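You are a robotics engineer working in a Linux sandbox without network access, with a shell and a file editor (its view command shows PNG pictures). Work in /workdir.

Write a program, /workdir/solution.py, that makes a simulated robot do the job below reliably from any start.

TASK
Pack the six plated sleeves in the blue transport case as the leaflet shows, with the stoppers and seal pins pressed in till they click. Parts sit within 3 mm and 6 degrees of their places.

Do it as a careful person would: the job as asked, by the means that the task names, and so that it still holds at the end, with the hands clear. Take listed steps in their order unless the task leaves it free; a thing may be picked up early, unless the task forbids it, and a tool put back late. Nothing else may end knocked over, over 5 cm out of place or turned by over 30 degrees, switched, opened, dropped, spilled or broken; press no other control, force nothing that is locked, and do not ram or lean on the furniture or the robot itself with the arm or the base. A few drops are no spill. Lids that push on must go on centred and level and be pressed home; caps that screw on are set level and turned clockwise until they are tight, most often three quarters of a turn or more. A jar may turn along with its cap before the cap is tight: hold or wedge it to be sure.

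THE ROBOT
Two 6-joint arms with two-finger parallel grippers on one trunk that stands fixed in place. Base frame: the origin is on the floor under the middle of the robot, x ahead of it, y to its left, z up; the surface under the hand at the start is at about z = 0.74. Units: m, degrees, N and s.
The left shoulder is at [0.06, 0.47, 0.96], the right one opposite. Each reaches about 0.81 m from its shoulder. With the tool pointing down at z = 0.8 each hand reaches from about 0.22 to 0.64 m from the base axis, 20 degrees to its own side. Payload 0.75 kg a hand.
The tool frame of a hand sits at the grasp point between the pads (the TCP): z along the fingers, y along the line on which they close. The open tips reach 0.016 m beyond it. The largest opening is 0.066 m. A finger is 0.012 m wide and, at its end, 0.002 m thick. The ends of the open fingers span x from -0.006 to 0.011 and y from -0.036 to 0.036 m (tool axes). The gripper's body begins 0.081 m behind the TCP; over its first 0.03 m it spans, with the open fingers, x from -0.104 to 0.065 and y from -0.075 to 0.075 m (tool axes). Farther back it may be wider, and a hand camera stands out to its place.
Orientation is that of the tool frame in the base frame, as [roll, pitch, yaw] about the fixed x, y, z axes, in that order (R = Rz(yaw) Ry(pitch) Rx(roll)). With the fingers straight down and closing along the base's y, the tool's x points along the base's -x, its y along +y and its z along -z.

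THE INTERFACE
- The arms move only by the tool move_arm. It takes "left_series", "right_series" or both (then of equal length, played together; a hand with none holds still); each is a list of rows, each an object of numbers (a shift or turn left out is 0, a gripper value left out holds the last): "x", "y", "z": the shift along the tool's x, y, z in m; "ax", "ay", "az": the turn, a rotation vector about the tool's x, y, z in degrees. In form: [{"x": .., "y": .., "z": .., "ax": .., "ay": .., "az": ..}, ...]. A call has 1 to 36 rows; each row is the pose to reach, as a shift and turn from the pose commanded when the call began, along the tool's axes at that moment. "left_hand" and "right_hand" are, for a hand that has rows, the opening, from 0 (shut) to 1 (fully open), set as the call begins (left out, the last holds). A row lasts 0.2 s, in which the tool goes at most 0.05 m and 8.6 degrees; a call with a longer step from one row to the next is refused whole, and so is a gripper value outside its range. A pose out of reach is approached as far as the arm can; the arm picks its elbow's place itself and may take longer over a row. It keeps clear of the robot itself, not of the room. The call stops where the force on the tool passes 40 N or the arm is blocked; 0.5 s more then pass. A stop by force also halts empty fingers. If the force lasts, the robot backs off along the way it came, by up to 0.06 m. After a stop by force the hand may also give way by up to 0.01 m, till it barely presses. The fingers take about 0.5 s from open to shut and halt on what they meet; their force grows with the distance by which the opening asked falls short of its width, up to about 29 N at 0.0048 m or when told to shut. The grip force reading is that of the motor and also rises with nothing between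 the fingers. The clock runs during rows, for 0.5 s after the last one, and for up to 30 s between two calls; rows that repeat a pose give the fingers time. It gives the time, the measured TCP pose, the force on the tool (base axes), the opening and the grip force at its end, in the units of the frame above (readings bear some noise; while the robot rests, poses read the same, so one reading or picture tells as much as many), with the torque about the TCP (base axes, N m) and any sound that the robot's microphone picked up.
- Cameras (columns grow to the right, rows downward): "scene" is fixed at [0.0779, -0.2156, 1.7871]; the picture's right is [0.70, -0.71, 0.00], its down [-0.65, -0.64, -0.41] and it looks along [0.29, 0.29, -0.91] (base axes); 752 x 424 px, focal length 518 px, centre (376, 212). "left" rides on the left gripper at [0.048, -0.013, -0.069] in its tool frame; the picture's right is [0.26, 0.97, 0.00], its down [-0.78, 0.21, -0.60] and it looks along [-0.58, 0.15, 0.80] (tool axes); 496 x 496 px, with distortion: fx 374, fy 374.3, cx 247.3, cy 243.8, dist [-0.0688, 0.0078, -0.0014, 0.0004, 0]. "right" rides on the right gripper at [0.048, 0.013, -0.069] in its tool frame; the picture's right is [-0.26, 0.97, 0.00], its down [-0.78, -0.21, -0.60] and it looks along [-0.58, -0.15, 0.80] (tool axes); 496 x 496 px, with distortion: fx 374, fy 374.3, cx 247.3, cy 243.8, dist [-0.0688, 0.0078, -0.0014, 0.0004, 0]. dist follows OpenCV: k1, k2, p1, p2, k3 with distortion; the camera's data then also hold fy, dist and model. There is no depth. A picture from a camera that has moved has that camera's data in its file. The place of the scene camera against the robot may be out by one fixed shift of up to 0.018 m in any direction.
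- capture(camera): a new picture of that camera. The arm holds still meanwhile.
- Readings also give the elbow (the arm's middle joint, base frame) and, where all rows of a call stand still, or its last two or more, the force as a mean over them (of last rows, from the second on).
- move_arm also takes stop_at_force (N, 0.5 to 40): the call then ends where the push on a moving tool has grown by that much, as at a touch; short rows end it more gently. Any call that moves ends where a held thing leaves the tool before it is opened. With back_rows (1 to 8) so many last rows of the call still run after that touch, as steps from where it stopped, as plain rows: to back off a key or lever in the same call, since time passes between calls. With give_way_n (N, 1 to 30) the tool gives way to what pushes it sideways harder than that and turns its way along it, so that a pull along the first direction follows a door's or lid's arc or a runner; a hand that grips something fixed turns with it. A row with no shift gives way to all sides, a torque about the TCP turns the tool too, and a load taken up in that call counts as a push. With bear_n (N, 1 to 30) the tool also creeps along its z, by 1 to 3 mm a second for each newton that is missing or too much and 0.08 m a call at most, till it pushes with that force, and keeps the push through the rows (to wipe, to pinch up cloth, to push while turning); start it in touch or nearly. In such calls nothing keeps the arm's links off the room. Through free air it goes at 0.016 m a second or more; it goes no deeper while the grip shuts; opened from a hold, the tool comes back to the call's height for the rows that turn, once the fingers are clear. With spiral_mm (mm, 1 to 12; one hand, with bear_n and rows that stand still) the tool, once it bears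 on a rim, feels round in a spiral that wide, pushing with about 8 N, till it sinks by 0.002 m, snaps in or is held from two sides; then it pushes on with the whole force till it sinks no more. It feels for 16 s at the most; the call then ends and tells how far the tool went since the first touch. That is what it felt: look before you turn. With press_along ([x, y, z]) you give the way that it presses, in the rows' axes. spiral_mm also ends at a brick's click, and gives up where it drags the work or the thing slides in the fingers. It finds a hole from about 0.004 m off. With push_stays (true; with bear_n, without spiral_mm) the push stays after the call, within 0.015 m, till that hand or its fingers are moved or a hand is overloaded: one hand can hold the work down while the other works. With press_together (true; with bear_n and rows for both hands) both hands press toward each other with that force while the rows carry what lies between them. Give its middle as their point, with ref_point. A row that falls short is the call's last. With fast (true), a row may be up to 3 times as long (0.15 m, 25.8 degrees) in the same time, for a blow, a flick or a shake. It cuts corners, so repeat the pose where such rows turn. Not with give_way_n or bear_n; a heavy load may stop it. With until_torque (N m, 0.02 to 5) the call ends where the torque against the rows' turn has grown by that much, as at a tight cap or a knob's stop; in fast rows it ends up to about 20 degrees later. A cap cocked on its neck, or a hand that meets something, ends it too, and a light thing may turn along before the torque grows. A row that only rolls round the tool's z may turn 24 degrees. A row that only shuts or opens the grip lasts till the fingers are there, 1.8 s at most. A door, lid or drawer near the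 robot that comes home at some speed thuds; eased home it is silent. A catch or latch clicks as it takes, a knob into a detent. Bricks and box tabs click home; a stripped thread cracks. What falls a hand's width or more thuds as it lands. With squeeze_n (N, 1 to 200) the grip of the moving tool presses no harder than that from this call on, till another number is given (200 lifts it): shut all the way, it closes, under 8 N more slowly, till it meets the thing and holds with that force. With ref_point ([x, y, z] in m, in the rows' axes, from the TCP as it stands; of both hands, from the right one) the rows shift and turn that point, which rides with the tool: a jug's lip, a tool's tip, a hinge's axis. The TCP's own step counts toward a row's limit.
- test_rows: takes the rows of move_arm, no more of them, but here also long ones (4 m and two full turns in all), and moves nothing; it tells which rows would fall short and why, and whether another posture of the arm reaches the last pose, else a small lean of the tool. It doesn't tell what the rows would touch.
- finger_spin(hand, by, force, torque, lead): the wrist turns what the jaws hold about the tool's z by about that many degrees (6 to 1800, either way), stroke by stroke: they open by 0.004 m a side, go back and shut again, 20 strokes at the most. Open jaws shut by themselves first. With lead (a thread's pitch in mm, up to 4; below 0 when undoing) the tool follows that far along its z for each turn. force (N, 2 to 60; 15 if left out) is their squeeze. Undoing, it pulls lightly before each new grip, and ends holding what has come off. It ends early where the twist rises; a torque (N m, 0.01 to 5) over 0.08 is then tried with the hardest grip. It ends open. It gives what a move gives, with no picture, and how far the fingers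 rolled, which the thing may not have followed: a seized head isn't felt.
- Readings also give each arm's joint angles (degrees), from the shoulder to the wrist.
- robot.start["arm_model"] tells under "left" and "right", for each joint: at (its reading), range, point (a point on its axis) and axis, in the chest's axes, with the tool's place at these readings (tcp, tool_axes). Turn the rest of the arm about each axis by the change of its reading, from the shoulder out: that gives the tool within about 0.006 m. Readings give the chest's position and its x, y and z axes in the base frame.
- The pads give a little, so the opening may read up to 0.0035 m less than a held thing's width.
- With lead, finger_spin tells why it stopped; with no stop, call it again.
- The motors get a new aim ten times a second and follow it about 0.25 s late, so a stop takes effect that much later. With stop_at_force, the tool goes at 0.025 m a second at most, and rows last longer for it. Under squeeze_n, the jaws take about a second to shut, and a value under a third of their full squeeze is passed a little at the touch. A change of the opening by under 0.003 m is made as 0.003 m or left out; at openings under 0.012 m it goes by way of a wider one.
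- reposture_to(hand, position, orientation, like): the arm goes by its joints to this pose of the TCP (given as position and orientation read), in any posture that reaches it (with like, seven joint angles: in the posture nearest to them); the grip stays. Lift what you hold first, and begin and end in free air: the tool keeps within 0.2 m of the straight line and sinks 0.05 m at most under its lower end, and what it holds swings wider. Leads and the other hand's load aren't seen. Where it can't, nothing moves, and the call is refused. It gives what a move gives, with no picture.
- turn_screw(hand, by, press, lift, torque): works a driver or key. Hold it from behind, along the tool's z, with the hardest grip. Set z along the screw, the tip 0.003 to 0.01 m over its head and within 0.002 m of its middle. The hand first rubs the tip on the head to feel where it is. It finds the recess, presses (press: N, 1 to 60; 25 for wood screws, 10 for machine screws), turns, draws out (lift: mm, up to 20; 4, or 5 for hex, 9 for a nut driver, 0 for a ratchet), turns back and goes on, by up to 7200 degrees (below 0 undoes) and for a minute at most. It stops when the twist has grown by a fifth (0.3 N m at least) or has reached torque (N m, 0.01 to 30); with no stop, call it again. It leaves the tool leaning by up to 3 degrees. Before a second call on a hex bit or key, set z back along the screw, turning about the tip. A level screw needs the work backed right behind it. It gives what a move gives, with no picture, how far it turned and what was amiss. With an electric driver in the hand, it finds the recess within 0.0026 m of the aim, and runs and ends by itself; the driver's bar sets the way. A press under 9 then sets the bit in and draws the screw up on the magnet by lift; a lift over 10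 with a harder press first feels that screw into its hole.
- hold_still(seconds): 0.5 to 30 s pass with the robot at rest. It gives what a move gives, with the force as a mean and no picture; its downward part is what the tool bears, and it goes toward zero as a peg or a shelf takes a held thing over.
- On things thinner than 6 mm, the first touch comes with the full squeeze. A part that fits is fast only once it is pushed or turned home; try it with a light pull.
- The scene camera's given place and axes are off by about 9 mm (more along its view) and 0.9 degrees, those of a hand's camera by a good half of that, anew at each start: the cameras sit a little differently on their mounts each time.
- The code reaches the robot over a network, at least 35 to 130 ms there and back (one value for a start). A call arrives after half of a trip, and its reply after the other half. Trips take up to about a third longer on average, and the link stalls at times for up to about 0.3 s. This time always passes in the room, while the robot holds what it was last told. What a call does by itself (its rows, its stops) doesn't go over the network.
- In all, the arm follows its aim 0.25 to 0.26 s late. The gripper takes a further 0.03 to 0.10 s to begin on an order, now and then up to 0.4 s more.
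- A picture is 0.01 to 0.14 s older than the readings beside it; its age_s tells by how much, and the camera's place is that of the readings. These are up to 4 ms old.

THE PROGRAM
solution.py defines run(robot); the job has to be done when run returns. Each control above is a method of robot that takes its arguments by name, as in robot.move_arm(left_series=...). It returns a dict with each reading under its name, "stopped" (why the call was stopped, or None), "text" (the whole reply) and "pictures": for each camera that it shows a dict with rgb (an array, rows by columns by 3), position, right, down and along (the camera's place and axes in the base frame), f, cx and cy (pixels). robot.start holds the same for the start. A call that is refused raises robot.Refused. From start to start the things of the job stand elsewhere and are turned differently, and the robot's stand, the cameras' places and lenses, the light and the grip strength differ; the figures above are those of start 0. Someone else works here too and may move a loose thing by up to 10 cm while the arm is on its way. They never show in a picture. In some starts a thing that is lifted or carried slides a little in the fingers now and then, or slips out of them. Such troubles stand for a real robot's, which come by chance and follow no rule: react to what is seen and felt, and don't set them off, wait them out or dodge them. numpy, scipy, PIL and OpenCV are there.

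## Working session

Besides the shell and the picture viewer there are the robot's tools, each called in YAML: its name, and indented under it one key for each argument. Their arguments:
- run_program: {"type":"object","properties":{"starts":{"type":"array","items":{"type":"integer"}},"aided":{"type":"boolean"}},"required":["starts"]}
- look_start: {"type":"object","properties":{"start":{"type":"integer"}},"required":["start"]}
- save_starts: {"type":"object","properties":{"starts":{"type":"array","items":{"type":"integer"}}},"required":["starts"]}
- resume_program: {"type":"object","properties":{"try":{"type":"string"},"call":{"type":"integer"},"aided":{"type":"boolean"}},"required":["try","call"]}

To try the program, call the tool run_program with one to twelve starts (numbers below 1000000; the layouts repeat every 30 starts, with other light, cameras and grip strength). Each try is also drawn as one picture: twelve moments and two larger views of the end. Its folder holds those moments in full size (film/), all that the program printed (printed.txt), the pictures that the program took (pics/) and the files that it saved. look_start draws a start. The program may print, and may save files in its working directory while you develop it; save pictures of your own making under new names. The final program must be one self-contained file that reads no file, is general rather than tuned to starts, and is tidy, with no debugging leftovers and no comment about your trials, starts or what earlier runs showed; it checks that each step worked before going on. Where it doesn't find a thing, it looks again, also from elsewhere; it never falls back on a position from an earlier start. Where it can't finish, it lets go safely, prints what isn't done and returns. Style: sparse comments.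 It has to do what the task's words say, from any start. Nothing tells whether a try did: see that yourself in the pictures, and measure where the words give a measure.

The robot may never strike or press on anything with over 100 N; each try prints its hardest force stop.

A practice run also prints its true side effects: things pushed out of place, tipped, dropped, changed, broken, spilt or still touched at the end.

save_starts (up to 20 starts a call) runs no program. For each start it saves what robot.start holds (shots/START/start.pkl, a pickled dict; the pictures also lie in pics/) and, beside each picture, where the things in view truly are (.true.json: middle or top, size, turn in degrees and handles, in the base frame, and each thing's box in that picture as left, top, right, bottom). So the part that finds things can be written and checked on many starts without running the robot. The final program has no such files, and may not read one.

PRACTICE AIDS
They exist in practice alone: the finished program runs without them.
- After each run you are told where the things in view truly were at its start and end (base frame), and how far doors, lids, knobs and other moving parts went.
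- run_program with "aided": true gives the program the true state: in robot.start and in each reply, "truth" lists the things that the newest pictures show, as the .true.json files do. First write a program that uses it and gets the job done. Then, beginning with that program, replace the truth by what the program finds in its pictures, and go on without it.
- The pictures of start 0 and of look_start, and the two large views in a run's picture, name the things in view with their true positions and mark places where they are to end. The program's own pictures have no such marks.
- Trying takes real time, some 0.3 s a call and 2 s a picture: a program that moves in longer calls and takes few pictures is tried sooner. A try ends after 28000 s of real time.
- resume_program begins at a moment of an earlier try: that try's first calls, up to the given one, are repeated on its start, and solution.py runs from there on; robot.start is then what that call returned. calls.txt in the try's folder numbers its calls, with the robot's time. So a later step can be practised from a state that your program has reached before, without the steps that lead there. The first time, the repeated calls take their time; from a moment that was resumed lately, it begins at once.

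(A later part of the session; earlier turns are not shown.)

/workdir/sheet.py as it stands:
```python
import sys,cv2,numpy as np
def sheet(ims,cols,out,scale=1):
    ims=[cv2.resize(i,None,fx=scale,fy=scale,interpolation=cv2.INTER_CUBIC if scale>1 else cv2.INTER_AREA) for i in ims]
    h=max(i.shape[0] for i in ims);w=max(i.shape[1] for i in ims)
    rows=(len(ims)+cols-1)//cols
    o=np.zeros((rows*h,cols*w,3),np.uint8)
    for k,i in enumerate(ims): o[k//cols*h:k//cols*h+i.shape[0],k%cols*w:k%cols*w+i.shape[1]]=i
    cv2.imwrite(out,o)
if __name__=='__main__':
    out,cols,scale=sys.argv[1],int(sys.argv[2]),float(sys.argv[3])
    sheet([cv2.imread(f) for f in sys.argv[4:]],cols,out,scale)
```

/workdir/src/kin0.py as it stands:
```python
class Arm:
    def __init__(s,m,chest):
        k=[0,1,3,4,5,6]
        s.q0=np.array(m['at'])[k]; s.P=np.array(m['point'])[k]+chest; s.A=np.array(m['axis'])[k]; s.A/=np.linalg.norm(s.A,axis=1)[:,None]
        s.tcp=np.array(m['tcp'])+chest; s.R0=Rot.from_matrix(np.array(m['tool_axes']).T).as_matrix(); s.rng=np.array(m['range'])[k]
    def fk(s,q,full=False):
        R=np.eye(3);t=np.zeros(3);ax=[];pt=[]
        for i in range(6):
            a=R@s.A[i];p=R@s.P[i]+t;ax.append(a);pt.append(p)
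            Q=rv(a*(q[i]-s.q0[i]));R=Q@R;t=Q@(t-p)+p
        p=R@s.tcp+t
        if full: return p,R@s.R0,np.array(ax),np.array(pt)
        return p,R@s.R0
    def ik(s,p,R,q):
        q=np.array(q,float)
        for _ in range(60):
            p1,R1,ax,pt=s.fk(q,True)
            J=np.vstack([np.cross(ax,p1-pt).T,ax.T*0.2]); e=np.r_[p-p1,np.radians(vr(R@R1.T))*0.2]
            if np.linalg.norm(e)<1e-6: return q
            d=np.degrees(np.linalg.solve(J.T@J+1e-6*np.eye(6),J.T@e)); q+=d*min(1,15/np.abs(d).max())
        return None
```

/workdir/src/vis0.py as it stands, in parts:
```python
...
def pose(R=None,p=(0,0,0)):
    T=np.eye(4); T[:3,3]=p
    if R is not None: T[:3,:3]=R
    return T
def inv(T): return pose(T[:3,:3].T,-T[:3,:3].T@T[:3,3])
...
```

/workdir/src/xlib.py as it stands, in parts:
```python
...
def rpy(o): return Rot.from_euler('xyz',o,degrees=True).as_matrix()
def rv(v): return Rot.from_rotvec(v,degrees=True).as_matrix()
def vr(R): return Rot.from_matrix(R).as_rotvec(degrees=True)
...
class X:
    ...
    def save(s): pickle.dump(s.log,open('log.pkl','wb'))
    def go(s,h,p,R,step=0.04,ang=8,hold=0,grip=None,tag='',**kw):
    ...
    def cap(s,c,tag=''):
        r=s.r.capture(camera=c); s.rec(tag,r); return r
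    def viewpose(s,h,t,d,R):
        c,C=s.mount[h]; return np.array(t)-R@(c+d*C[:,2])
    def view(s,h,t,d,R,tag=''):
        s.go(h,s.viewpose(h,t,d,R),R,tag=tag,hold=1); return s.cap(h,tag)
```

```bash
cd /workdir; cat > an4.py <<'E'
exec(open('src/xlib.py').read()); exec(open('src/kin0.py').read()); exec(open('src/vis0.py').read())
from scipy.optimize import least_squares
np.set_printoptions(precision=2,suppress=True,linewidth=190)
D=pickle.load(open('calib.pkl','rb'))
sig=dict(mount=[3,3,3,.4,.4,.4],off=[2]*6,case=[.4,.4,.4],base=[5,5,5,1,1,1],flex=[2]*6,gain=[1]*6,sin=[1]*12,lag=[.3]*6,tool=[5,5,5,2,2,2],full=[1.5]*36)
def run(use,verbose=False):
 res=[]
 for st in(11,23,8):
  for h in('left','right'):
    ds=[d for d in D if d['st']==st and d['h']==h and np.median(abs(d['f']['r']))<.35 and d['tag']in('rand','base')]; A=Arm(ds[0]['S']['arm_model'][h],np.array([0,0,.96]))
    Js=[];es=[];Ws=[]
    for d in ds:
        Tt=pose(rpy(d['d'][h+'_orientation']),d['d'][h+'_position']); Tc=d['W']@inv(d['T']); c=d['v'][:3,3]; Rc=d['v'][:3,:3]
        e=np.r_[(Tc[:3,3]-c)*1000,vr(Tc[:3,:3]@Rc.T)]
        q=np.array(d['d'][h+'_joint angles'])[[0,1,3,4,5,6]]; p,R,ax,pt=A.fk(q,True); k=np.pi/180*1000
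        rot=lambda a,o:np.r_[np.cross(a,c-o)*k,a]; tr=lambda a:np.r_[a,0,0,0]
        Jq=np.array([rot(ax[i],pt[i]) for i in range(6)]).T
        ms=[(1,(pt[1]+pt[2])/2,1.0),(2,(pt[2]+pt[4])/2,1.0),(4,pt[4]+R[:,2]*.08,.9)]
        tau=np.array([sum(m*ax[i]@np.cross(x-pt[i],[0,0,-9.81]) for l,x,m in ms if l>=i or l==4) for i in range(6)])/np.array([5,8,4,.7,.7,.7])
        qc=A.ik(*d['d']['cmd'][h],q)
        B=dict(mount=np.array([tr(a) for a in Rc.T]+[rot(a,c) for a in Rc.T]).T,off=Jq,case=np.array([tr([1,0,0]),tr([0,1,0]),rot(np.array([0,0,1.]),d['W'][:3,3])]).T,
          base=np.array([tr(a) for a in np.eye(3)]+[rot(a,pt[0]) for a in np.eye(3)]).T,flex=Jq*tau,gain=Jq*np.radians(q-[50,30,80,0,60,0]),sin=np.c_[Jq*np.sin(np.radians(q)),Jq*np.cos(np.radians(q))],lag=Jq*np.tanh((qc-q)/.2),
          tool=np.array([tr(a) for a in R.T]+[rot(a,p) for a in R.T]).T)
        Js.append(np.hstack([B[u] for u in use])); es.append(e)
        # covariance of fit in these coords
        Rw=d['W'][:3,:3];o=d['W'][:3,3]
        G=np.array([np.r_[a*1000,0,0,0] for a in Rw.T]+[rot(a,o)*180/np.pi for a in Rw.T]).T
        Cv=G@np.linalg.inv(d['H'])@G.T+np.diag([.1,.1,.1,.03,.03,.03])**2; Ws.append(np.linalg.cholesky(np.linalg.inv(Cv)).T); d['G']=G
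    s=np.concatenate([sig[u] for u in use]); n=len(ds)
    def solve(ix):
        J=np.vstack([Ws[i]@Js[i] for i in ix]); e=np.concatenate([Ws[i]@es[i] for i in ix]); return np.linalg.solve(J.T@J+np.diag(1/s**2),J.T@e)
    r=np.array([np.linalg.solve(ds[i]['G'],es[i]-Js[i]@solve([j for j in range(n) if j!=i]))*np.r_[[1000]*3,[57.3]*3] for i in range(n)])
    res.append(np.sqrt((r**2).mean(0)))
    if verbose:
        x=solve(range(n)); o=0; print(st,h,res[-1])
        for u in use: print('    ',u,x[o:o+len(sig[u])]); o+=len(sig[u])
 print(use,np.mean(res,0))
b=['mount','case','off']
for u in([],['base'],['flex'],['gain'],['sin'],['lag'],['tool'],['base','flex'],['base','flex','lag'],['base','flex','gain'],['base','flex','sin'],['base','flex','sin','lag','tool']): run(b+u)
run(b+['base','flex','gain'],True)
E
python3 an4.py
```

```text
['mount', 'case', 'off'] [0.45 0.46 0.51 0.76 0.19 0.11]
['mount', 'case', 'off', 'base'] [0.39 0.47 0.55 0.74 0.18 0.1 ]
['mount', 'case', 'off', 'flex'] [0.45 0.48 0.57 0.77 0.2  0.11]
['mount', 'case', 'off', 'gain'] [0.4  0.44 0.54 0.76 0.2  0.11]
['mount', 'case', 'off', 'sin'] [0.41 0.44 0.55 0.76 0.21 0.11]
['mount', 'case', 'off', 'lag'] [0.47 0.49 0.54 0.76 0.2  0.11]
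['mount', 'case', 'off', 'tool'] [0.45 0.46 0.51 0.76 0.19 0.11]
['mount', 'case', 'off', 'base', 'flex'] [0.4  0.46 0.54 0.75 0.18 0.1 ]
['mount', 'case', 'off', 'base', 'flex', 'lag'] [0.4  0.48 0.56 0.74 0.19 0.1 ]
['mount', 'case', 'off', 'base', 'flex', 'gain'] [0.38 0.44 0.53 0.74 0.18 0.11]
['mount', 'case', 'off', 'base', 'flex', 'sin'] [0.34 0.42 0.51 0.73 0.18 0.1 ]
['mount', 'case', 'off', 'base', 'flex', 'sin', 'lag', 'tool'] [0.34 0.42 0.53 0.73 0.19 0.1 ]
11 left [0.35 0.26 0.5  0.71 0.18 0.11]
     mount [ 4.86 -1.33 -9.16 -0.03  0.35  0.22]
     case [ 0.01 -0.02  0.05]
     off [ 0.59 -0.77  1.27 -2.9   1.04 -0.85]
     base [ 1.85 -3.85  5.51 -0.24 -0.27 -0.15]
     flex [ 0.    0.87 -1.01 -0.08  0.88  0.04]
     gain [ 0.5  -0.41  0.11 -0.59  0.26  0.05]
11 right [0.3  0.38 0.5  0.59 0.17 0.07]
     mount [-2.47  8.69  2.71 -0.52  0.38  0.16]
     case [ 0.01 -0.02  0.18]
     off [-0.27 -0.17 -0.54  0.94  1.42 -2.57]
     base [ 1.75 -2.38 -3.36  0.07  0.09 -0.07]
     flex [ 0.    0.38 -0.16  0.21 -0.22  0.01]
     gain [-0.1  -0.25  0.07  0.42  0.01 -0.03]
23 left [0.32 0.45 0.66 0.77 0.22 0.13]
     mount [-1.46  2.45 -7.12  0.17  0.26  0.08]
     case [ 0.02  0.   -0.19]
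     off [ 0.58 -0.58  0.45 -1.45  0.19  2.41]
     base [ 2.7   0.41 -0.54 -0.09  0.09 -0.14]
     flex [ 0.   -0.23  0.17 -0.26  0.21  0.01]
     gain [ 0.54  0.49  0.14 -0.46 -0.01  0.03]
23 right [0.53 0.51 0.61 0.69 0.21 0.14]
     mount [5.59 3.24 1.97 0.01 0.28 0.23]
     case [-0.    0.01 -0.11]
     off [-0.04 -0.48  0.09 -0.66  0.86  2.52]
     base [-0.7   1.6  -3.35 -0.11 -0.29 -0.01]
     flex [ 0.    0.08  0.14 -0.05 -0.    0.01]
     gain [ 0.39  0.39  0.39  0.12  0.21 -0.  ]
8 left [0.36 0.51 0.45 0.93 0.19 0.11]
     mount [ 0.9   0.43  1.79 -0.31 -0.21 -0.06]
     case [-0.01  0.01  0.  ]
     off [ 0.63 -0.27 -0.33 -1.3  -1.58 -1.88]
     base [-1.44  1.13 -1.73  0.11 -0.23 -0.16]
     flex [ 0.    0.15  0.41 -0.19  0.1   0.01]
     gain [ 0.1   0.25  0.23 -0.22  0.12 -0.03]
8 right [0.42 0.51 0.44 0.74 0.13 0.1 ]
     mount [-0.35  5.71  6.44  0.59 -0.49 -0.28]
     case [ 0.01  0.01 -0.01]
     off [ 0.16 -0.46 -0.88 -1.52  1.71  0.85]
     base [ 1.55  2.17 -3.77 -0.14  0.19  0.04]
     flex [ 0.    0.29  0.29 -0.38 -0.4  -0.04]
     gain [ 0.05 -0.05  0.29  0.03  0.04 -0.  ]
['mount', 'case', 'off', 'base', 'flex', 'gain'] [0.38 0.44 0.53 0.74 0.18 0.11]
```

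```bash
cd /workdir; cat > an5.py <<'E'
exec(open('src/xlib.py').read()); exec(open('src/kin0.py').read())
np.set_printoptions(precision=2,suppress=True,linewidth=190)
for ci,(st,h) in enumerate([(11,'left'),(11,'right'),(23,'left'),(8,'right')]):
    S=pickle.load(open(f'shots/{st}/start.pkl','rb')); L=pickle.load(open(f'runs/005_start{st}/log.pkl','rb'))
    A=Arm(S['arm_model'][h],np.array([0,0,.96])); rows=[];prev=None
    for d in L:
        if 'time_s' not in d: continue
        p,R=d['cmd'][h]
        if prev is not None and np.allclose(prev,p): continue
        prev=p; qr=np.array(d[h+'_joint angles'])[[0,1,3,4,5,6]]
        qm=A.ik(np.array(d[h+'_position']),rpy(d[h+'_orientation']),qr); qc=A.ik(p,R,qr)
        p1,R1,ax,pt=A.fk(qm,True); F=np.array(d[h+'_ft_force']); M=np.array(d[h+'_moment'])
        rows.append((d['tag'],qm-qc,np.r_[(np.cross(ax,pt[4]-pt)@F)[:3],(ax@M)[3:]]))
    for tag in('small','rand'):
        e=np.array([r[1] for r in rows if r[0].startswith(tag)]);t=np.array([r[2] for r in rows if r[0].startswith(tag)])
        print(st,h,tag,' | '.join('%.2f %.2f r%.2f'%(*np.polyfit(e[:,j],t[:,j],1),np.std(t[:,j]-np.polyval(np.polyfit(e[:,j],t[:,j],1),e[:,j]))) for j in range(6)))
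E
python3 an5.py
cat > src/e3.py <<'E'
import builtins
def print(*a): builtins.print(*a,file=open('out.txt','a'))
def run(robot):
    x=X(robot); rng=np.random.default_rng(2)
    C=np.array([t['centre'] for t in robot.start['truth'] if t['name']=='transport case'][0])
    for h,o,sg in(('left','right',1),('right','left',-1)):
        x.go(o,[0.28,-0.4*sg,1.0],tool(0))
        A=Arm(robot.start['arm_model'][h],np.array(robot.start['chest position']))
        q=np.array(x.last[h+'_joint angles'])[[0,1,3,4,5,6]]
        az=np.degrees(np.arctan2(C[1]-0.47*sg,C[0]-0.06))
        n=0
        while n<14:
            R=tool(az+rng.uniform(-30,30),rng.uniform(-15,35),0)@rv([rng.uniform(-12,12),0,0])@rv([0,0,rng.uniform(-90,60) if n<10 else rng.uniform(90,160)])
            p=x.viewpose(h,C+np.r_[rng.uniform(-.02,.02,2),0],rng.uniform(.2,.3),R)
            q1=A.ik(p,R,q)
            if q1 is None or p[2]<0.87 or q1[2]<25 or abs(q1[3])>70 or q1[4]<20 or q1[4]>120 or abs(q1[5])>170 or (p+R@[-.104,0,-.08])[2]<0.88 or (p+R@[.065,0,-.07])[2]<0.87 or (p+R@[-.104,0,-.08])[0]>0.66: continue
            q=q1;n+=1
            x.go(h,p,R,tag='rand',hold=1); x.cap(h,'rand')
        x.go(h,[0.45,0.3*sg,1.0],tool(-20*sg))
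        x.go(h,[0.6,0.25*sg,1.15],tool(-20*sg,50))
        for g in(1,.8,.6,.4,.2,0.05,0):
            x.go(h,[0.6,0.25*sg,1.15],tool(-20*sg,50),grip=g,hold=4,tag='fing'); x.cap(h,'fing')
        x.go(h,[0.45,0.3*sg,1.0],tool(-20*sg),grip=1)
    P=np.array([0.50,0.16,0.93])
    for spin,tilt,grip in((0,0,1),(45,0,1),(90,0,1),(135,0,1),(-45,0,1),(-90,0,1),(-135,0,1),(0,35,1),(90,35,1),(-90,35,1),(90,0,0),(-90,0,0),(0,0,0)):
        R=tool(-35,tilt,spin)
        if abs(spin)>80 and tilt==0: x.go('left',P,tool(-35,0,0))
        if abs(spin)>80 and tilt: x.go('left',P,tool(-35,tilt,0))
        x.go('left',P,R,grip=grip,hold=2,tag='shape')
        for Rr in(tool(70,40),):
            x.view('right',P-R[:,2]*0.08,0.36,Rr,'shape')
    x.save()
E
cat src/xlib.py src/kin0.py src/e3.py > solution.py
```

```text
11 left small 0.93 0.02 r0.27 | 2.52 -0.80 r0.43 | 1.83 0.71 r0.66 | 0.39 0.05 r0.03 | 0.43 -0.14 r0.18 | -0.02 -0.00 r0.03
11 left rand 0.51 0.03 r0.26 | 1.88 -0.05 r0.67 | 1.08 0.12 r0.86 | 0.16 0.03 r0.05 | 0.41 -0.08 r0.20 | -0.03 0.01 r0.03
11 right small 0.55 -0.01 r0.27 | 1.93 -0.35 r0.44 | 2.00 0.61 r0.42 | 0.42 -0.01 r0.02 | 0.75 -0.21 r0.08 | -0.04 0.01 r0.03
11 right rand 0.26 0.07 r0.23 | 1.94 -0.29 r0.79 | 0.91 0.30 r0.75 | 0.22 0.00 r0.06 | 0.24 -0.05 r0.14 | -0.04 -0.01 r0.04
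23 left small 0.52 -0.03 r0.28 | 2.11 -1.10 r0.39 | 2.05 1.25 r0.34 | 0.46 0.16 r0.03 | 0.81 -0.57 r0.08 | -0.05 0.01 r0.03
23 left rand 0.32 -0.05 r0.25 | 2.13 -0.74 r0.45 | 1.19 0.21 r0.52 | 0.14 0.05 r0.06 | 0.33 -0.08 r0.14 | 0.02 -0.00 r0.04
8 right small 0.45 0.02 r0.25 | 2.09 -0.54 r0.30 | 2.55 0.83 r0.34 | 0.44 -0.02 r0.03 | 0.95 -0.38 r0.08 | -0.04 -0.01 r0.04
8 right rand 0.15 -0.01 r0.30 | 1.99 -0.46 r0.65 | 1.57 0.35 r0.52 | 0.16 -0.01 r0.07 | 0.44 -0.10 r0.17 | 0.00 -0.00 r0.04
```

run_program:
  starts: [11]
  aided: true

```text
start 11: the program ran to its end; ended at 198 s after 139 calls; force stops 0; side effects: none; picture: runs/006_start11/film.png
truly, at the start (base frame, m): transport case middle [0.458, -0.016, 0.76], turned -95.0 degrees; long divider middle [0.606, 0.255, 0.765], turned -98.0 degrees; short divider middle [0.537, 0.266, 0.765], turned -98.0 degrees; short divider middle [0.572, 0.261, 0.765], turned -98.0 degrees; plated sleeve middle [0.456, 0.325, 0.769], turned -43.0 degrees; plated sleeve middle [0.36, 0.095, 0.769], turned 162.0 degrees; plated sleeve middle [0.726, 0.264, 0.769], turned 46.0 degrees; plated sleeve middle [0.422, 0.232, 0.769], turned -102.0 degrees; plated sleeve middle [0.462, 0.138, 0.769], turned 171.0 degrees; plated sleeve middle [0.297, 0.071, 0.769], turned -151.0 degrees; clear hood middle [0.601, -0.315, 0.784], turned -91.0 degrees; green stopper middle [0.604, 0.002, 0.753], turned 172.0 degrees; green stopper middle [0.505, -0.328, 0.753], turned 19.0 degrees; green stopper middle [0.348, -0.16, 0.753], turned -74.0 degrees; green stopper middle [0.41, -0.211, 0.753], turned -58.0 degrees; green stopper middle [0.579, 0.127, 0.753], turned -41.0 degrees
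truly, at the end (base frame, m): transport case middle [0.458, -0.016, 0.76], turned -95.0 degrees; long divider middle [0.606, 0.255, 0.765], turned -98.0 degrees; short divider middle [0.537, 0.266, 0.765], turned -98.0 degrees; short divider middle [0.572, 0.261, 0.765], turned -98.0 degrees; plated sleeve middle [0.456, 0.325, 0.769], turned -43.0 degrees; plated sleeve middle [0.36, 0.095, 0.769], turned 162.0 degrees; plated sleeve middle [0.726, 0.264, 0.769], turned 46.0 degrees; plated sleeve middle [0.422, 0.232, 0.769], turned -102.0 degrees; plated sleeve middle [0.462, 0.138, 0.769], turned 171.0 degrees; plated sleeve middle [0.297, 0.071, 0.769], turned -151.0 degrees; clear hood middle [0.601, -0.315, 0.784], turned -91.0 degrees; green stopper middle [0.604, 0.002, 0.753], turned 172.0 degrees; green stopper middle [0.505, -0.328, 0.753], turned 19.0 degrees; green stopper middle [0.41, -0.211, 0.753], turned -58.0 degrees; green stopper middle [0.579, 0.127, 0.753], turned -41.0 degrees; green stopper middle [0.634, -0.112, 0.753], turned 176.0 degrees
```

```bash
cd /workdir; python3 - <<'E'
import pickle,cv2,numpy as np
from sheet import sheet
L=pickle.load(open('runs/006_start11/log.pkl','rb'))
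g=lambda t:[(255*(list(d['pictures'].values())[0]['rgb'][::-1,::-1,::-1]/255.)**.6).astype(np.uint8) for d in L if d['tag']==t and 'pictures' in d and d['pictures']]
s=g('shape'); sheet([s[i] for i in(0,2,3,5,6,7,8,10,12)],3,'v/a.png')
f=g('fing'); sheet([f[i][::-1,::-1] for i in(0,2,4,6,7,13)],3,'v/b.png')
for d in L:
    if d['tag']=='fing' and 'time_s' in d: print(d['left_grip_width'],d['left_grasp_force'],d['right_grip_width'],d['right_grasp_force'],end=' | ')
E
grep -v None runs/006_start11/out.txt
```

```text
0.0659 0.1 0.0659 0.0 | 0.053 0.1 0.0659 0.1 | 0.0402 0.1 0.0659 0.1 | 0.0261 0.1 0.0659 0.0 | 0.0129 0.0 0.0659 0.2 | 0.0039 0.0 0.0659 0.0 | 0.0 25.2 0.0659 0.1 | 0.0659 0.1 0.0659 0.1 | 0.0659 0.0 0.053 0.1 | 0.0659 0.1 0.0402 0.0 | 0.0659 0.0 0.0261 0.2 | 0.0659 0.1 0.0129 0.0 | 0.0659 0.1 0.0039 0.0 | 0.0659 0.0 0.0 26.2 | 
```

View /workdir/v/a.png

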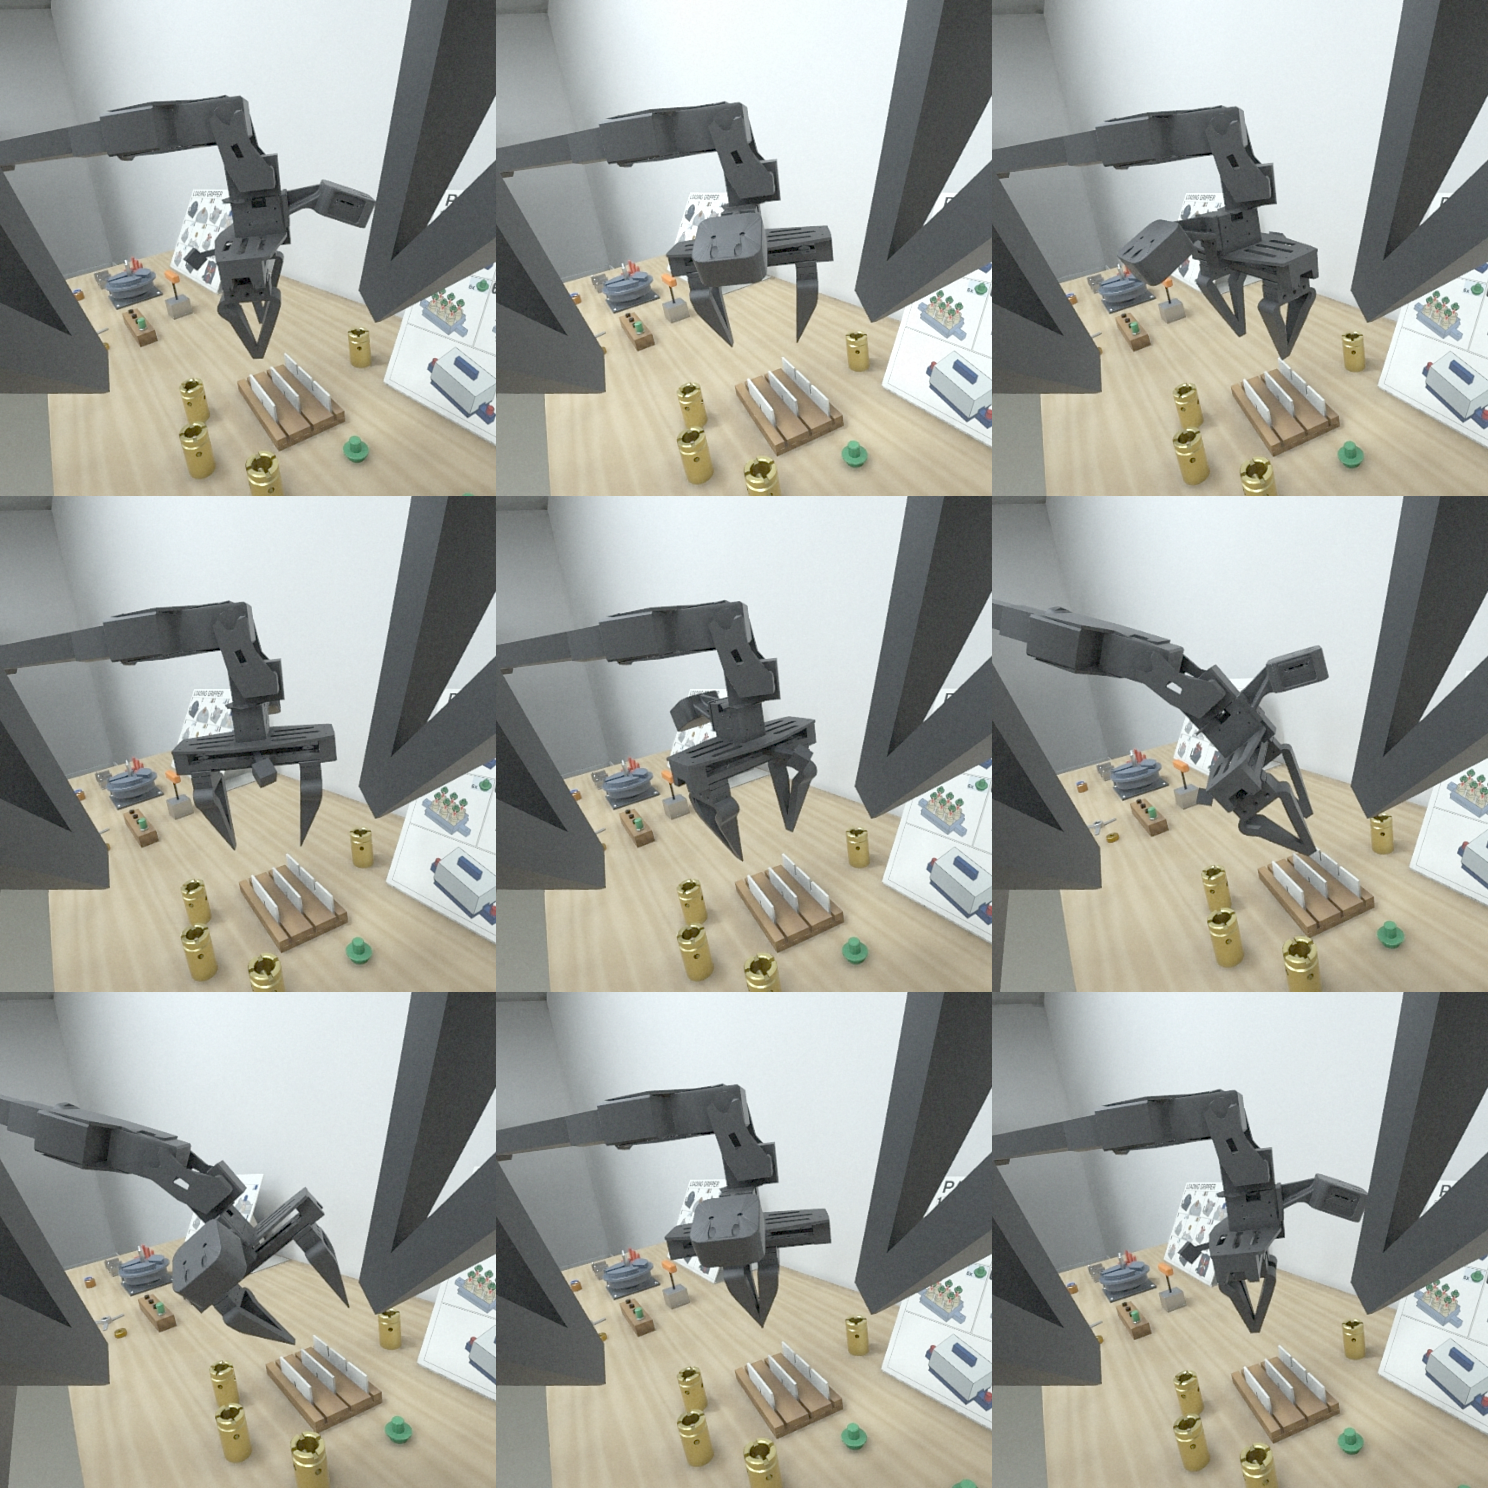

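View /workdir/v/b.png

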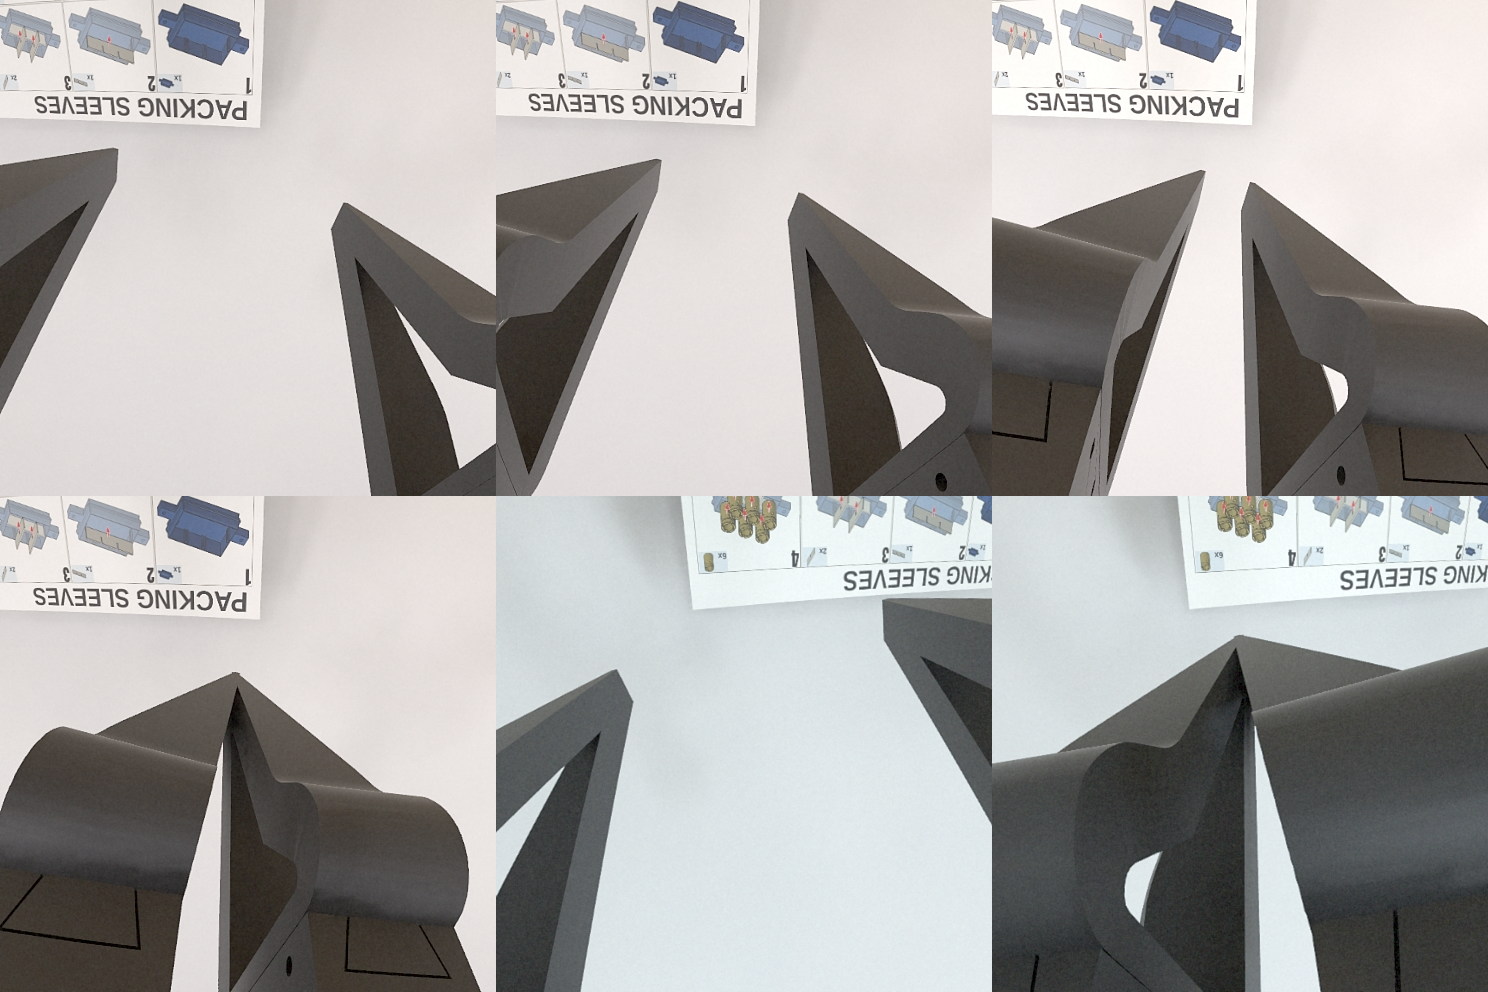

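```bash
cd /workdir; cat > src/a_geom.py <<'E'
"""Packs the plated sleeves into the transport case, step by step as the leaflet shows."""
import cv2
import numpy as np
from scipy.optimize import least_squares
from scipy.spatial import ConvexHull
from scipy.spatial.transform import Rotation

TABLE = 0.74
MM = 0.001
norm = np.linalg.norm


class Trouble(Exception):
    """A step could not be done."""


# ---------------------------------------------------------------- geometry

def pose(R=np.eye(3), p=(0, 0, 0)):
    R, p = np.asarray(R, float), np.asarray(p, float)
    T = np.zeros(np.broadcast_shapes(R.shape[:-2], p.shape[:-1]) + (4, 4))
    T[..., :3, :3], T[..., :3, 3], T[..., 3, 3] = R, p, 1
    return T


def shift(x=0, y=0, z=0):
    return pose(p=np.stack(np.broadcast_arrays(x, y, z), -1))


def turn(axis, degrees):
    a = np.radians(degrees)
    i, j = {'x': (1, 2), 'y': (2, 0), 'z': (0, 1)}[axis]
    T = np.tile(np.eye(4), np.shape(a) + (1, 1))
    T[..., i, i] = T[..., j, j] = np.cos(a)
    T[..., j, i], T[..., i, j] = np.sin(a), -np.sin(a)
    return T


def inv(T):
    R = np.swapaxes(T[..., :3, :3], -1, -2)
    return pose(R, -(R @ T[..., :3, 3:])[..., 0])


def apply(T, X):
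    X = np.asarray(X, float)
    if X.ndim == 1:
        return T[..., :3, :3] @ X + T[..., :3, 3]
    return X @ np.swapaxes(T[..., :3, :3], -1, -2) + T[..., None, :3, 3]


def twist(x):
    x = np.asarray(x, float)
    return pose(Rotation.from_rotvec(x[..., 3:]).as_matrix(), x[..., :3])


def untwist(T):
    return np.concatenate([T[..., :3, 3], Rotation.from_matrix(T[..., :3, :3]).as_rotvec()], -1)


def adjoint(T):
    A = np.kron(np.eye(2), T[:3, :3])
    A[:3, 3:] = np.cross(T[:3, 3], T[:3, :3].T).T
    return A


def spread(mm, degrees):
    """Covariance of a pose from its standard deviations."""
    return np.diag(np.r_[np.broadcast_to(mm, 3) * MM, np.radians(np.broadcast_to(degrees, 3))] ** 2)


def on_table(x, y, yaw=0, z=0):
    return shift(x, y, TABLE + z) @ turn('z', yaw)


def yaw_of(T):
    return np.degrees(np.arctan2(T[..., 1, 0], T[..., 0, 0]))


def lean_of(T):
    return np.degrees(np.arccos(np.clip(T[..., 2, 2], -1, 1)))


def wrap(degrees, period=360):
    return (degrees + period / 2) % period - period / 2


def grid(*axes):
    return [a.ravel() for a in np.meshgrid(*axes, indexing='ij')]


def aim(azimuth, tilt):
    """Tool pointing down, then swung by tilt towards azimuth, its camera behind."""
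    return turn('z', azimuth) @ turn('y', 180 - np.asarray(tilt, float))

E
cat > src/b_arm.py <<'E'

# ---------------------------------------------------------------- arms

LIMITS = np.array([[-170, 170], [-60, 68], [20, 170], [-165, 165], [12, 122], [-170, 170]], float)
STIFFNESS = np.array([0.75, 2.0, 2.0, 0.43, 0.8, 0.2])
OPENING = 0.066


class Arm:
    """Kinematics, calibration and friction-compensated motion of one arm."""

    def __init__(self, robot, side):
        self.robot, self.side = robot, side
        self.sign = 1 if side == 'left' else -1
        model = robot.start['arm_model'][side]
        points = np.array(model['point'])
        self.shoulder = points[1] + robot.start['chest position']
        upper = points[3] - points[1]
        self.upper = norm(upper)
        self.crank = np.degrees(np.arctan2(norm(upper[:2]), upper[2])) - model['at'][1]
        self.fore, self.hand = norm(points[5] - points[3]), norm(points[5] - model['tcp'])
        self.note(robot.start)
        self.given_mount = inv(self.fk(self.q)) @ camera_pose(robot.start['pictures'][side])
        self.calibrate(np.zeros(21))
        self.lag = np.array([[-0.2, -1.2, -0.3, -0.15, -0.4, -0.2], [0.2, 0.35, 0.7, 0.15, 0.1, 0.2]])
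        self.resync()
        self.load = None

    def calibrate(self, x):
        self.offset, self.flex = x[:6], x[18:]
        self.mount = self.given_mount @ twist(x[6:12])
        self.base = shift(*self.shoulder) @ twist(x[12:18]) @ shift(*-self.shoulder)

    def frames(self, q):
        q = np.moveaxis(np.asarray(q, float), -1, 0)
        f1 = shift(*self.shoulder) @ turn('z', q[0])
        f2 = f1 @ turn('y', q[1] + self.crank)
        f3 = f2 @ shift(z=self.upper) @ turn('y', q[2] - self.crank - 90)
        f4 = f3 @ shift(self.fore) @ turn('x', q[3])
        f5 = f4 @ turn('y', q[4])
        return f1, f2, f3, f4, f5, f5 @ turn('x', q[5]) @ shift(self.hand) @ turn('y', 90)

    def fk(self, q):
        return self.frames(q)[5]

    def ik(self, T):
        w = T[..., :3, 3] - self.hand * T[..., :3, 2] - self.shoulder
        r, d = norm(w[..., :2], axis=-1), norm(w, axis=-1)
        a, b = self.upper, self.fore
        bend = np.arccos(np.clip((d * d - a * a - b * b) / (2 * a * b), -1, 1))
        rise = np.arctan2(r, w[..., 2]) - np.arctan2(b * np.sin(bend), a + b * np.cos(bend))
        q1, q2, q3 = np.degrees([np.arctan2(w[..., 1], w[..., 0]), rise, bend])
        q2, q3 = q2 - self.crank, q3 + self.crank
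        W = inv(turn('z', q1) @ turn('y', q2 + q3 - 90)) @ T @ turn('y', -90)
        wrist = np.degrees([np.arctan2(W[..., 1, 0], -W[..., 2, 0]), np.arccos(np.clip(W[..., 0, 0], -1, 1)),
                            np.arctan2(W[..., 0, 1], W[..., 0, 2])])
        return np.stack([q1, q2, q3, *wrist], -1)

    def sag(self, q):
        error = np.zeros(np.shape(q)) + self.offset
        pitch = np.radians(np.cumsum(np.asarray(q)[..., [1, 2, 4]], -1))
        error[..., [1, 2, 4]] += self.flex * (np.sin(pitch) - [0.5, 0.9, 0.2])
        return error

    def tool(self, q=None):
        q = self.q if q is None else q
        return self.base @ self.fk(q + self.sag(q))

    def joints(self, T):
        q = self.ik(inv(self.base) @ T)
        return q - self.sag(q - self.offset)

    def jacobian(self, q, point):
        """Motion of a point of the tool, in m and rad per rad."""
        frames = self.frames(q)
        axes = np.array([f[:3, k] for f, k in zip(frames, (2, 1, 1, 0, 1, 2))])
        at = apply(frames[5], point)
        return np.vstack([np.cross(axes, at - np.array([f[:3, 3] for f in frames])).T, axes.T])

    @staticmethod
    def slack(q):
        return np.minimum(q - LIMITS[:, 0], LIMITS[:, 1] - q).min(-1)

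    def note(self, reply):
        get = lambda name: reply[f'{self.side}_{name}']
        R = Rotation.from_euler('xyz', get('orientation'), degrees=True).as_matrix()
        self.q = self.ik(pose(R, get('position')))
        self.width, self.squeeze = get('grip_width'), get('grasp_force')
        self.force, self.text = np.array(get('ft_force')), reply['text']

    def resync(self):
        self.command = self.q + self.lag.mean(0) * 1.5

    def send(self, commands, width=None, **options):
        """Plays commanded joint angles as rows; tells whether all of them ran."""
        rows, last = [], self.command
        for q in commands:
            step = untwist(inv(self.fk(last)) @ self.fk(q))
            n = int(max(norm(step[:3]) / 0.044, np.degrees(norm(step[3:])) / 7.5, abs(q - last).max() / 12)) + 1
            rows += list(np.linspace(last, q, n + 1)[1:])
            last = q
        if width is not None:
            options[f'{self.side}_hand'] = float(np.clip(width / OPENING, 0, 1))
        self.heard = ''
        while rows:
            steps = untwist(inv(self.fk(self.command)) @ self.fk(rows[:36]))
            steps[:, 3:] = np.degrees(steps[:, 3:])
            n = max(1, int(np.cumprod(norm(steps[:, 3:], axis=1) < 150).sum()))
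            series = [dict(zip(('x', 'y', 'z', 'ax', 'ay', 'az'), s.tolist())) for s in steps[:n]]
            reply = self.robot.move_arm(**{f'{self.side}_series': series}, **options)
            self.note(reply)
            self.heard += reply['text']
            self.command, rows = rows[n - 1], rows[n:]
            if reply['stopped']:
                self.resync()
                return False
        return True

    def follow(self, path, rest=1, learn=True, **options):
        """Runs through joint angles, leading each joint by its friction lag."""
        before, last, lead = self.q, self.q, self.command - self.q
        commands, way = [], np.zeros(6)
        for q in path:
            moves = abs(q - last) > 0.03
            way = np.where(moves, np.sign(q - last), way)
            lead = np.where(moves, np.where(way > 0, self.lag[1], self.lag[0]), lead)
            last = np.where(moves, q, last)
            commands.append(last + lead)
        done = self.send(commands + commands[-1:] * rest, **options)
        if done and learn:
            miss = np.where(way != 0, self.command - self.q - lead, 0)
            slid = (way * (self.q - before) > 0.08) | (abs(last - before) > 1) | (way * miss > 0)
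            miss = np.clip(np.where(slid, miss, 0), -1, 1)
            self.lag += miss * np.where([way < 0, way > 0], 0.8, 0.35)
        return done

    def line(self, T, step=0.012, **options):
        """Straight move of the tool."""
        here = self.tool()
        d = untwist(inv(here) @ T)
        n = int(max(norm(d[:3]) / step, np.degrees(norm(d[3:])) / (step * 200))) + 1
        return self.follow(self.joints(here @ twist(np.outer(ease(n), d))), **options)

    def settle(self, T, point=(0, 0, 0.012), mm=(0.4, 0.4, 1.0), degrees=0.6, tries=6):
        """Nudges the joints till a point of the tool and its turn are where T has them."""
        scale = np.r_[np.array(mm) * MM, [np.radians(degrees)] * 3]
        for k in range(tries + 1):
            here = self.tool()
            error = np.r_[apply(T, point) - apply(here, point), untwist(T @ inv(here))[3:]] / scale
            if abs(error).max() < 1 or k == tries:
                break
            J = self.jacobian(self.q, point) * np.radians(1) / scale[:, None]
            cost = np.array([8, 12, 8, 1, 1, 1.]) ** 2 / max(1, abs(error).max() / 3) ** 2
            dq = np.linalg.solve(J.T @ J + np.diag(cost), J.T @ error)
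            idle = abs(dq) < [0.06, 0.1, 0.08, 0.04, 0.04, 0.1]
            dq = np.linalg.solve(J.T @ J + np.diag(cost + idle * 1e6), J.T @ error)
            if not self.follow([self.q + dq]):
                break
        return abs(error).max()

    def grip(self, width, **options):
        return self.send([self.command] * 2, width, **options)


def ease(n):
    """n or a few more fractions that rise gently from 0 to 1."""
    if n < 3:
        return np.arange(1, n + 1) / n
    speed = np.cumsum(np.r_[0.35, 0.7, np.ones(n - 1), 0.7, 0.35, 0.12])
    return speed / speed[-1]


def camera_pose(picture):
    axes = np.array([picture['right'], picture['down'], picture['along']]).T
    return pose(Rotation.from_matrix(axes).as_matrix(), picture['position'])

E
cat > src/dev.py <<'E'

import builtins, pickle, time, traceback
_out=[]
def dbg(*a):
    with open('out.txt','a') as f: builtins.print(*a,file=f)
np.set_printoptions(precision=2,suppress=True,linewidth=200)
class Recorder:
    def __init__(s,r): s.r=r; s.start=r.start; s.Refused=r.Refused; s.log=[('start',{},r.start,'')]; s.tag=''
    def __getattr__(s,n):
        def f(**k):
            x=getattr(s.r,n)(**k); s.log.append((n,k,x,s.tag))
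            if n=='move_arm' and (x['stopped'] or 'sound' in x['text'].lower() or 'click' in x['text'].lower()):
                dbg('   [call %d]'%(len(s.log)-1),x['stopped'],[l for l in x['text'].split('\n') if not l.startswith(('left','right','chest','time_s'))])
            return x
        return f
def run(robot):
    r=Recorder(robot)
    try: main(r)
    except Exception:
        dbg(traceback.format_exc()); builtins.print(traceback.format_exc()[-600:])
    finally: pickle.dump(r.log,open('log.pkl','wb'))
E
cat > src/e4.py <<'E'
def main(robot):
    rng=np.random.default_rng(0)
    for side in('left','right'):
        A=Arm(robot,side); dbg(side,A.q,robot.start[side+'_joint angles'],A.crank)
        A.line(shift(.35,.3*A.sign,1.0)@aim(0,0),.04)
        for k in range(10):
            while True:
                T=shift(rng.uniform(.35,.55),rng.uniform(0.05,.3)*A.sign,.9)@aim(rng.uniform(-60,10)*A.sign,rng.uniform(0,30))
                if A.slack(A.joints(T))>10: break
            n0=len(robot.log)
            A.line(shift(z=.04)@T,.04); A.line(T); e0=(A.tool()-T)[:3,3]*1000
            n1=len(robot.log); A.settle(T); e1=(A.tool()-T)[:3,3]*1000; n2=len(robot.log)
            T2=shift(*rng.normal(0,.0015,3))@T; A.settle(T2); e2=(A.tool()-T2)[:3,3]*1000; n3=len(robot.log); r2=np.degrees(untwist(A.tool()@inv(T2))[3:])
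            T3=shift(z=-.01)@T2; A.line(T3,.004); e3=(A.tool()-T3)[:3,3]*1000
            T4=shift(z=-.03)@T2; A.line(T4,.004); e4=(A.tool()-T4)[:3,3]*1000
            dbg('arrive',e0,'settle',n2-n1,e1,'nudge',n3-n2,e2,r2,'down',e3,e4)
        dbg(A.lag)
        A.line(shift(.3,.4*A.sign,1.0)@aim(0,0),.04)
E
cat src/a_geom.py src/b_arm.py src/e4.py src/dev.py > solution.py
```

```text
(no output)
```

run_program:
  starts: [11]

```text
start 11: the program ran to its end; ended at 406 s after 283 calls; force stops 0; side effects: none; picture: runs/007_start11/film.png
truly, at the start (base frame, m): transport case middle [0.458, -0.016, 0.76], turned -95.0 degrees; long divider middle [0.606, 0.255, 0.765], turned -98.0 degrees; short divider middle [0.537, 0.266, 0.765], turned -98.0 degrees; short divider middle [0.572, 0.261, 0.765], turned -98.0 degrees; plated sleeve middle [0.456, 0.325, 0.769], turned -43.0 degrees; plated sleeve middle [0.36, 0.095, 0.769], turned 162.0 degrees; plated sleeve middle [0.726, 0.264, 0.769], turned 46.0 degrees; plated sleeve middle [0.422, 0.232, 0.769], turned -102.0 degrees; plated sleeve middle [0.462, 0.138, 0.769], turned 171.0 degrees; plated sleeve middle [0.297, 0.071, 0.769], turned -151.0 degrees; clear hood middle [0.601, -0.315, 0.784], turned -91.0 degrees; green stopper middle [0.604, 0.002, 0.753], turned 172.0 degrees; green stopper middle [0.505, -0.328, 0.753], turned 19.0 degrees; green stopper middle [0.348, -0.16, 0.753], turned -74.0 degrees; green stopper middle [0.41, -0.211, 0.753], turned -58.0 degrees; green stopper middle [0.579, 0.127, 0.753], turned -41.0 degrees
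truly, at the end (base frame, m): transport case middle [0.458, -0.016, 0.76], turned -95.0 degrees; long divider middle [0.606, 0.255, 0.765], turned -98.0 degrees; short divider middle [0.537, 0.266, 0.765], turned -98.0 degrees; short divider middle [0.572, 0.261, 0.765], turned -98.0 degrees; plated sleeve middle [0.456, 0.325, 0.769], turned -43.0 degrees; plated sleeve middle [0.36, 0.095, 0.769], turned 162.0 degrees; plated sleeve middle [0.726, 0.264, 0.769], turned 46.0 degrees; plated sleeve middle [0.422, 0.232, 0.769], turned -102.0 degrees; plated sleeve middle [0.462, 0.138, 0.769], turned 171.0 degrees; plated sleeve middle [0.297, 0.071, 0.769], turned -151.0 degrees; clear hood middle [0.601, -0.315, 0.784], turned -91.0 degrees; green stopper middle [0.604, 0.002, 0.753], turned 172.0 degrees; green stopper middle [0.505, -0.328, 0.753], turned 19.0 degrees; green stopper middle [0.348, -0.16, 0.753], turned -74.0 degrees; green stopper middle [0.41, -0.211, 0.753], turned -58.0 degrees; green stopper middle [0.579, 0.127, 0.753], turned -41.0 degrees
```

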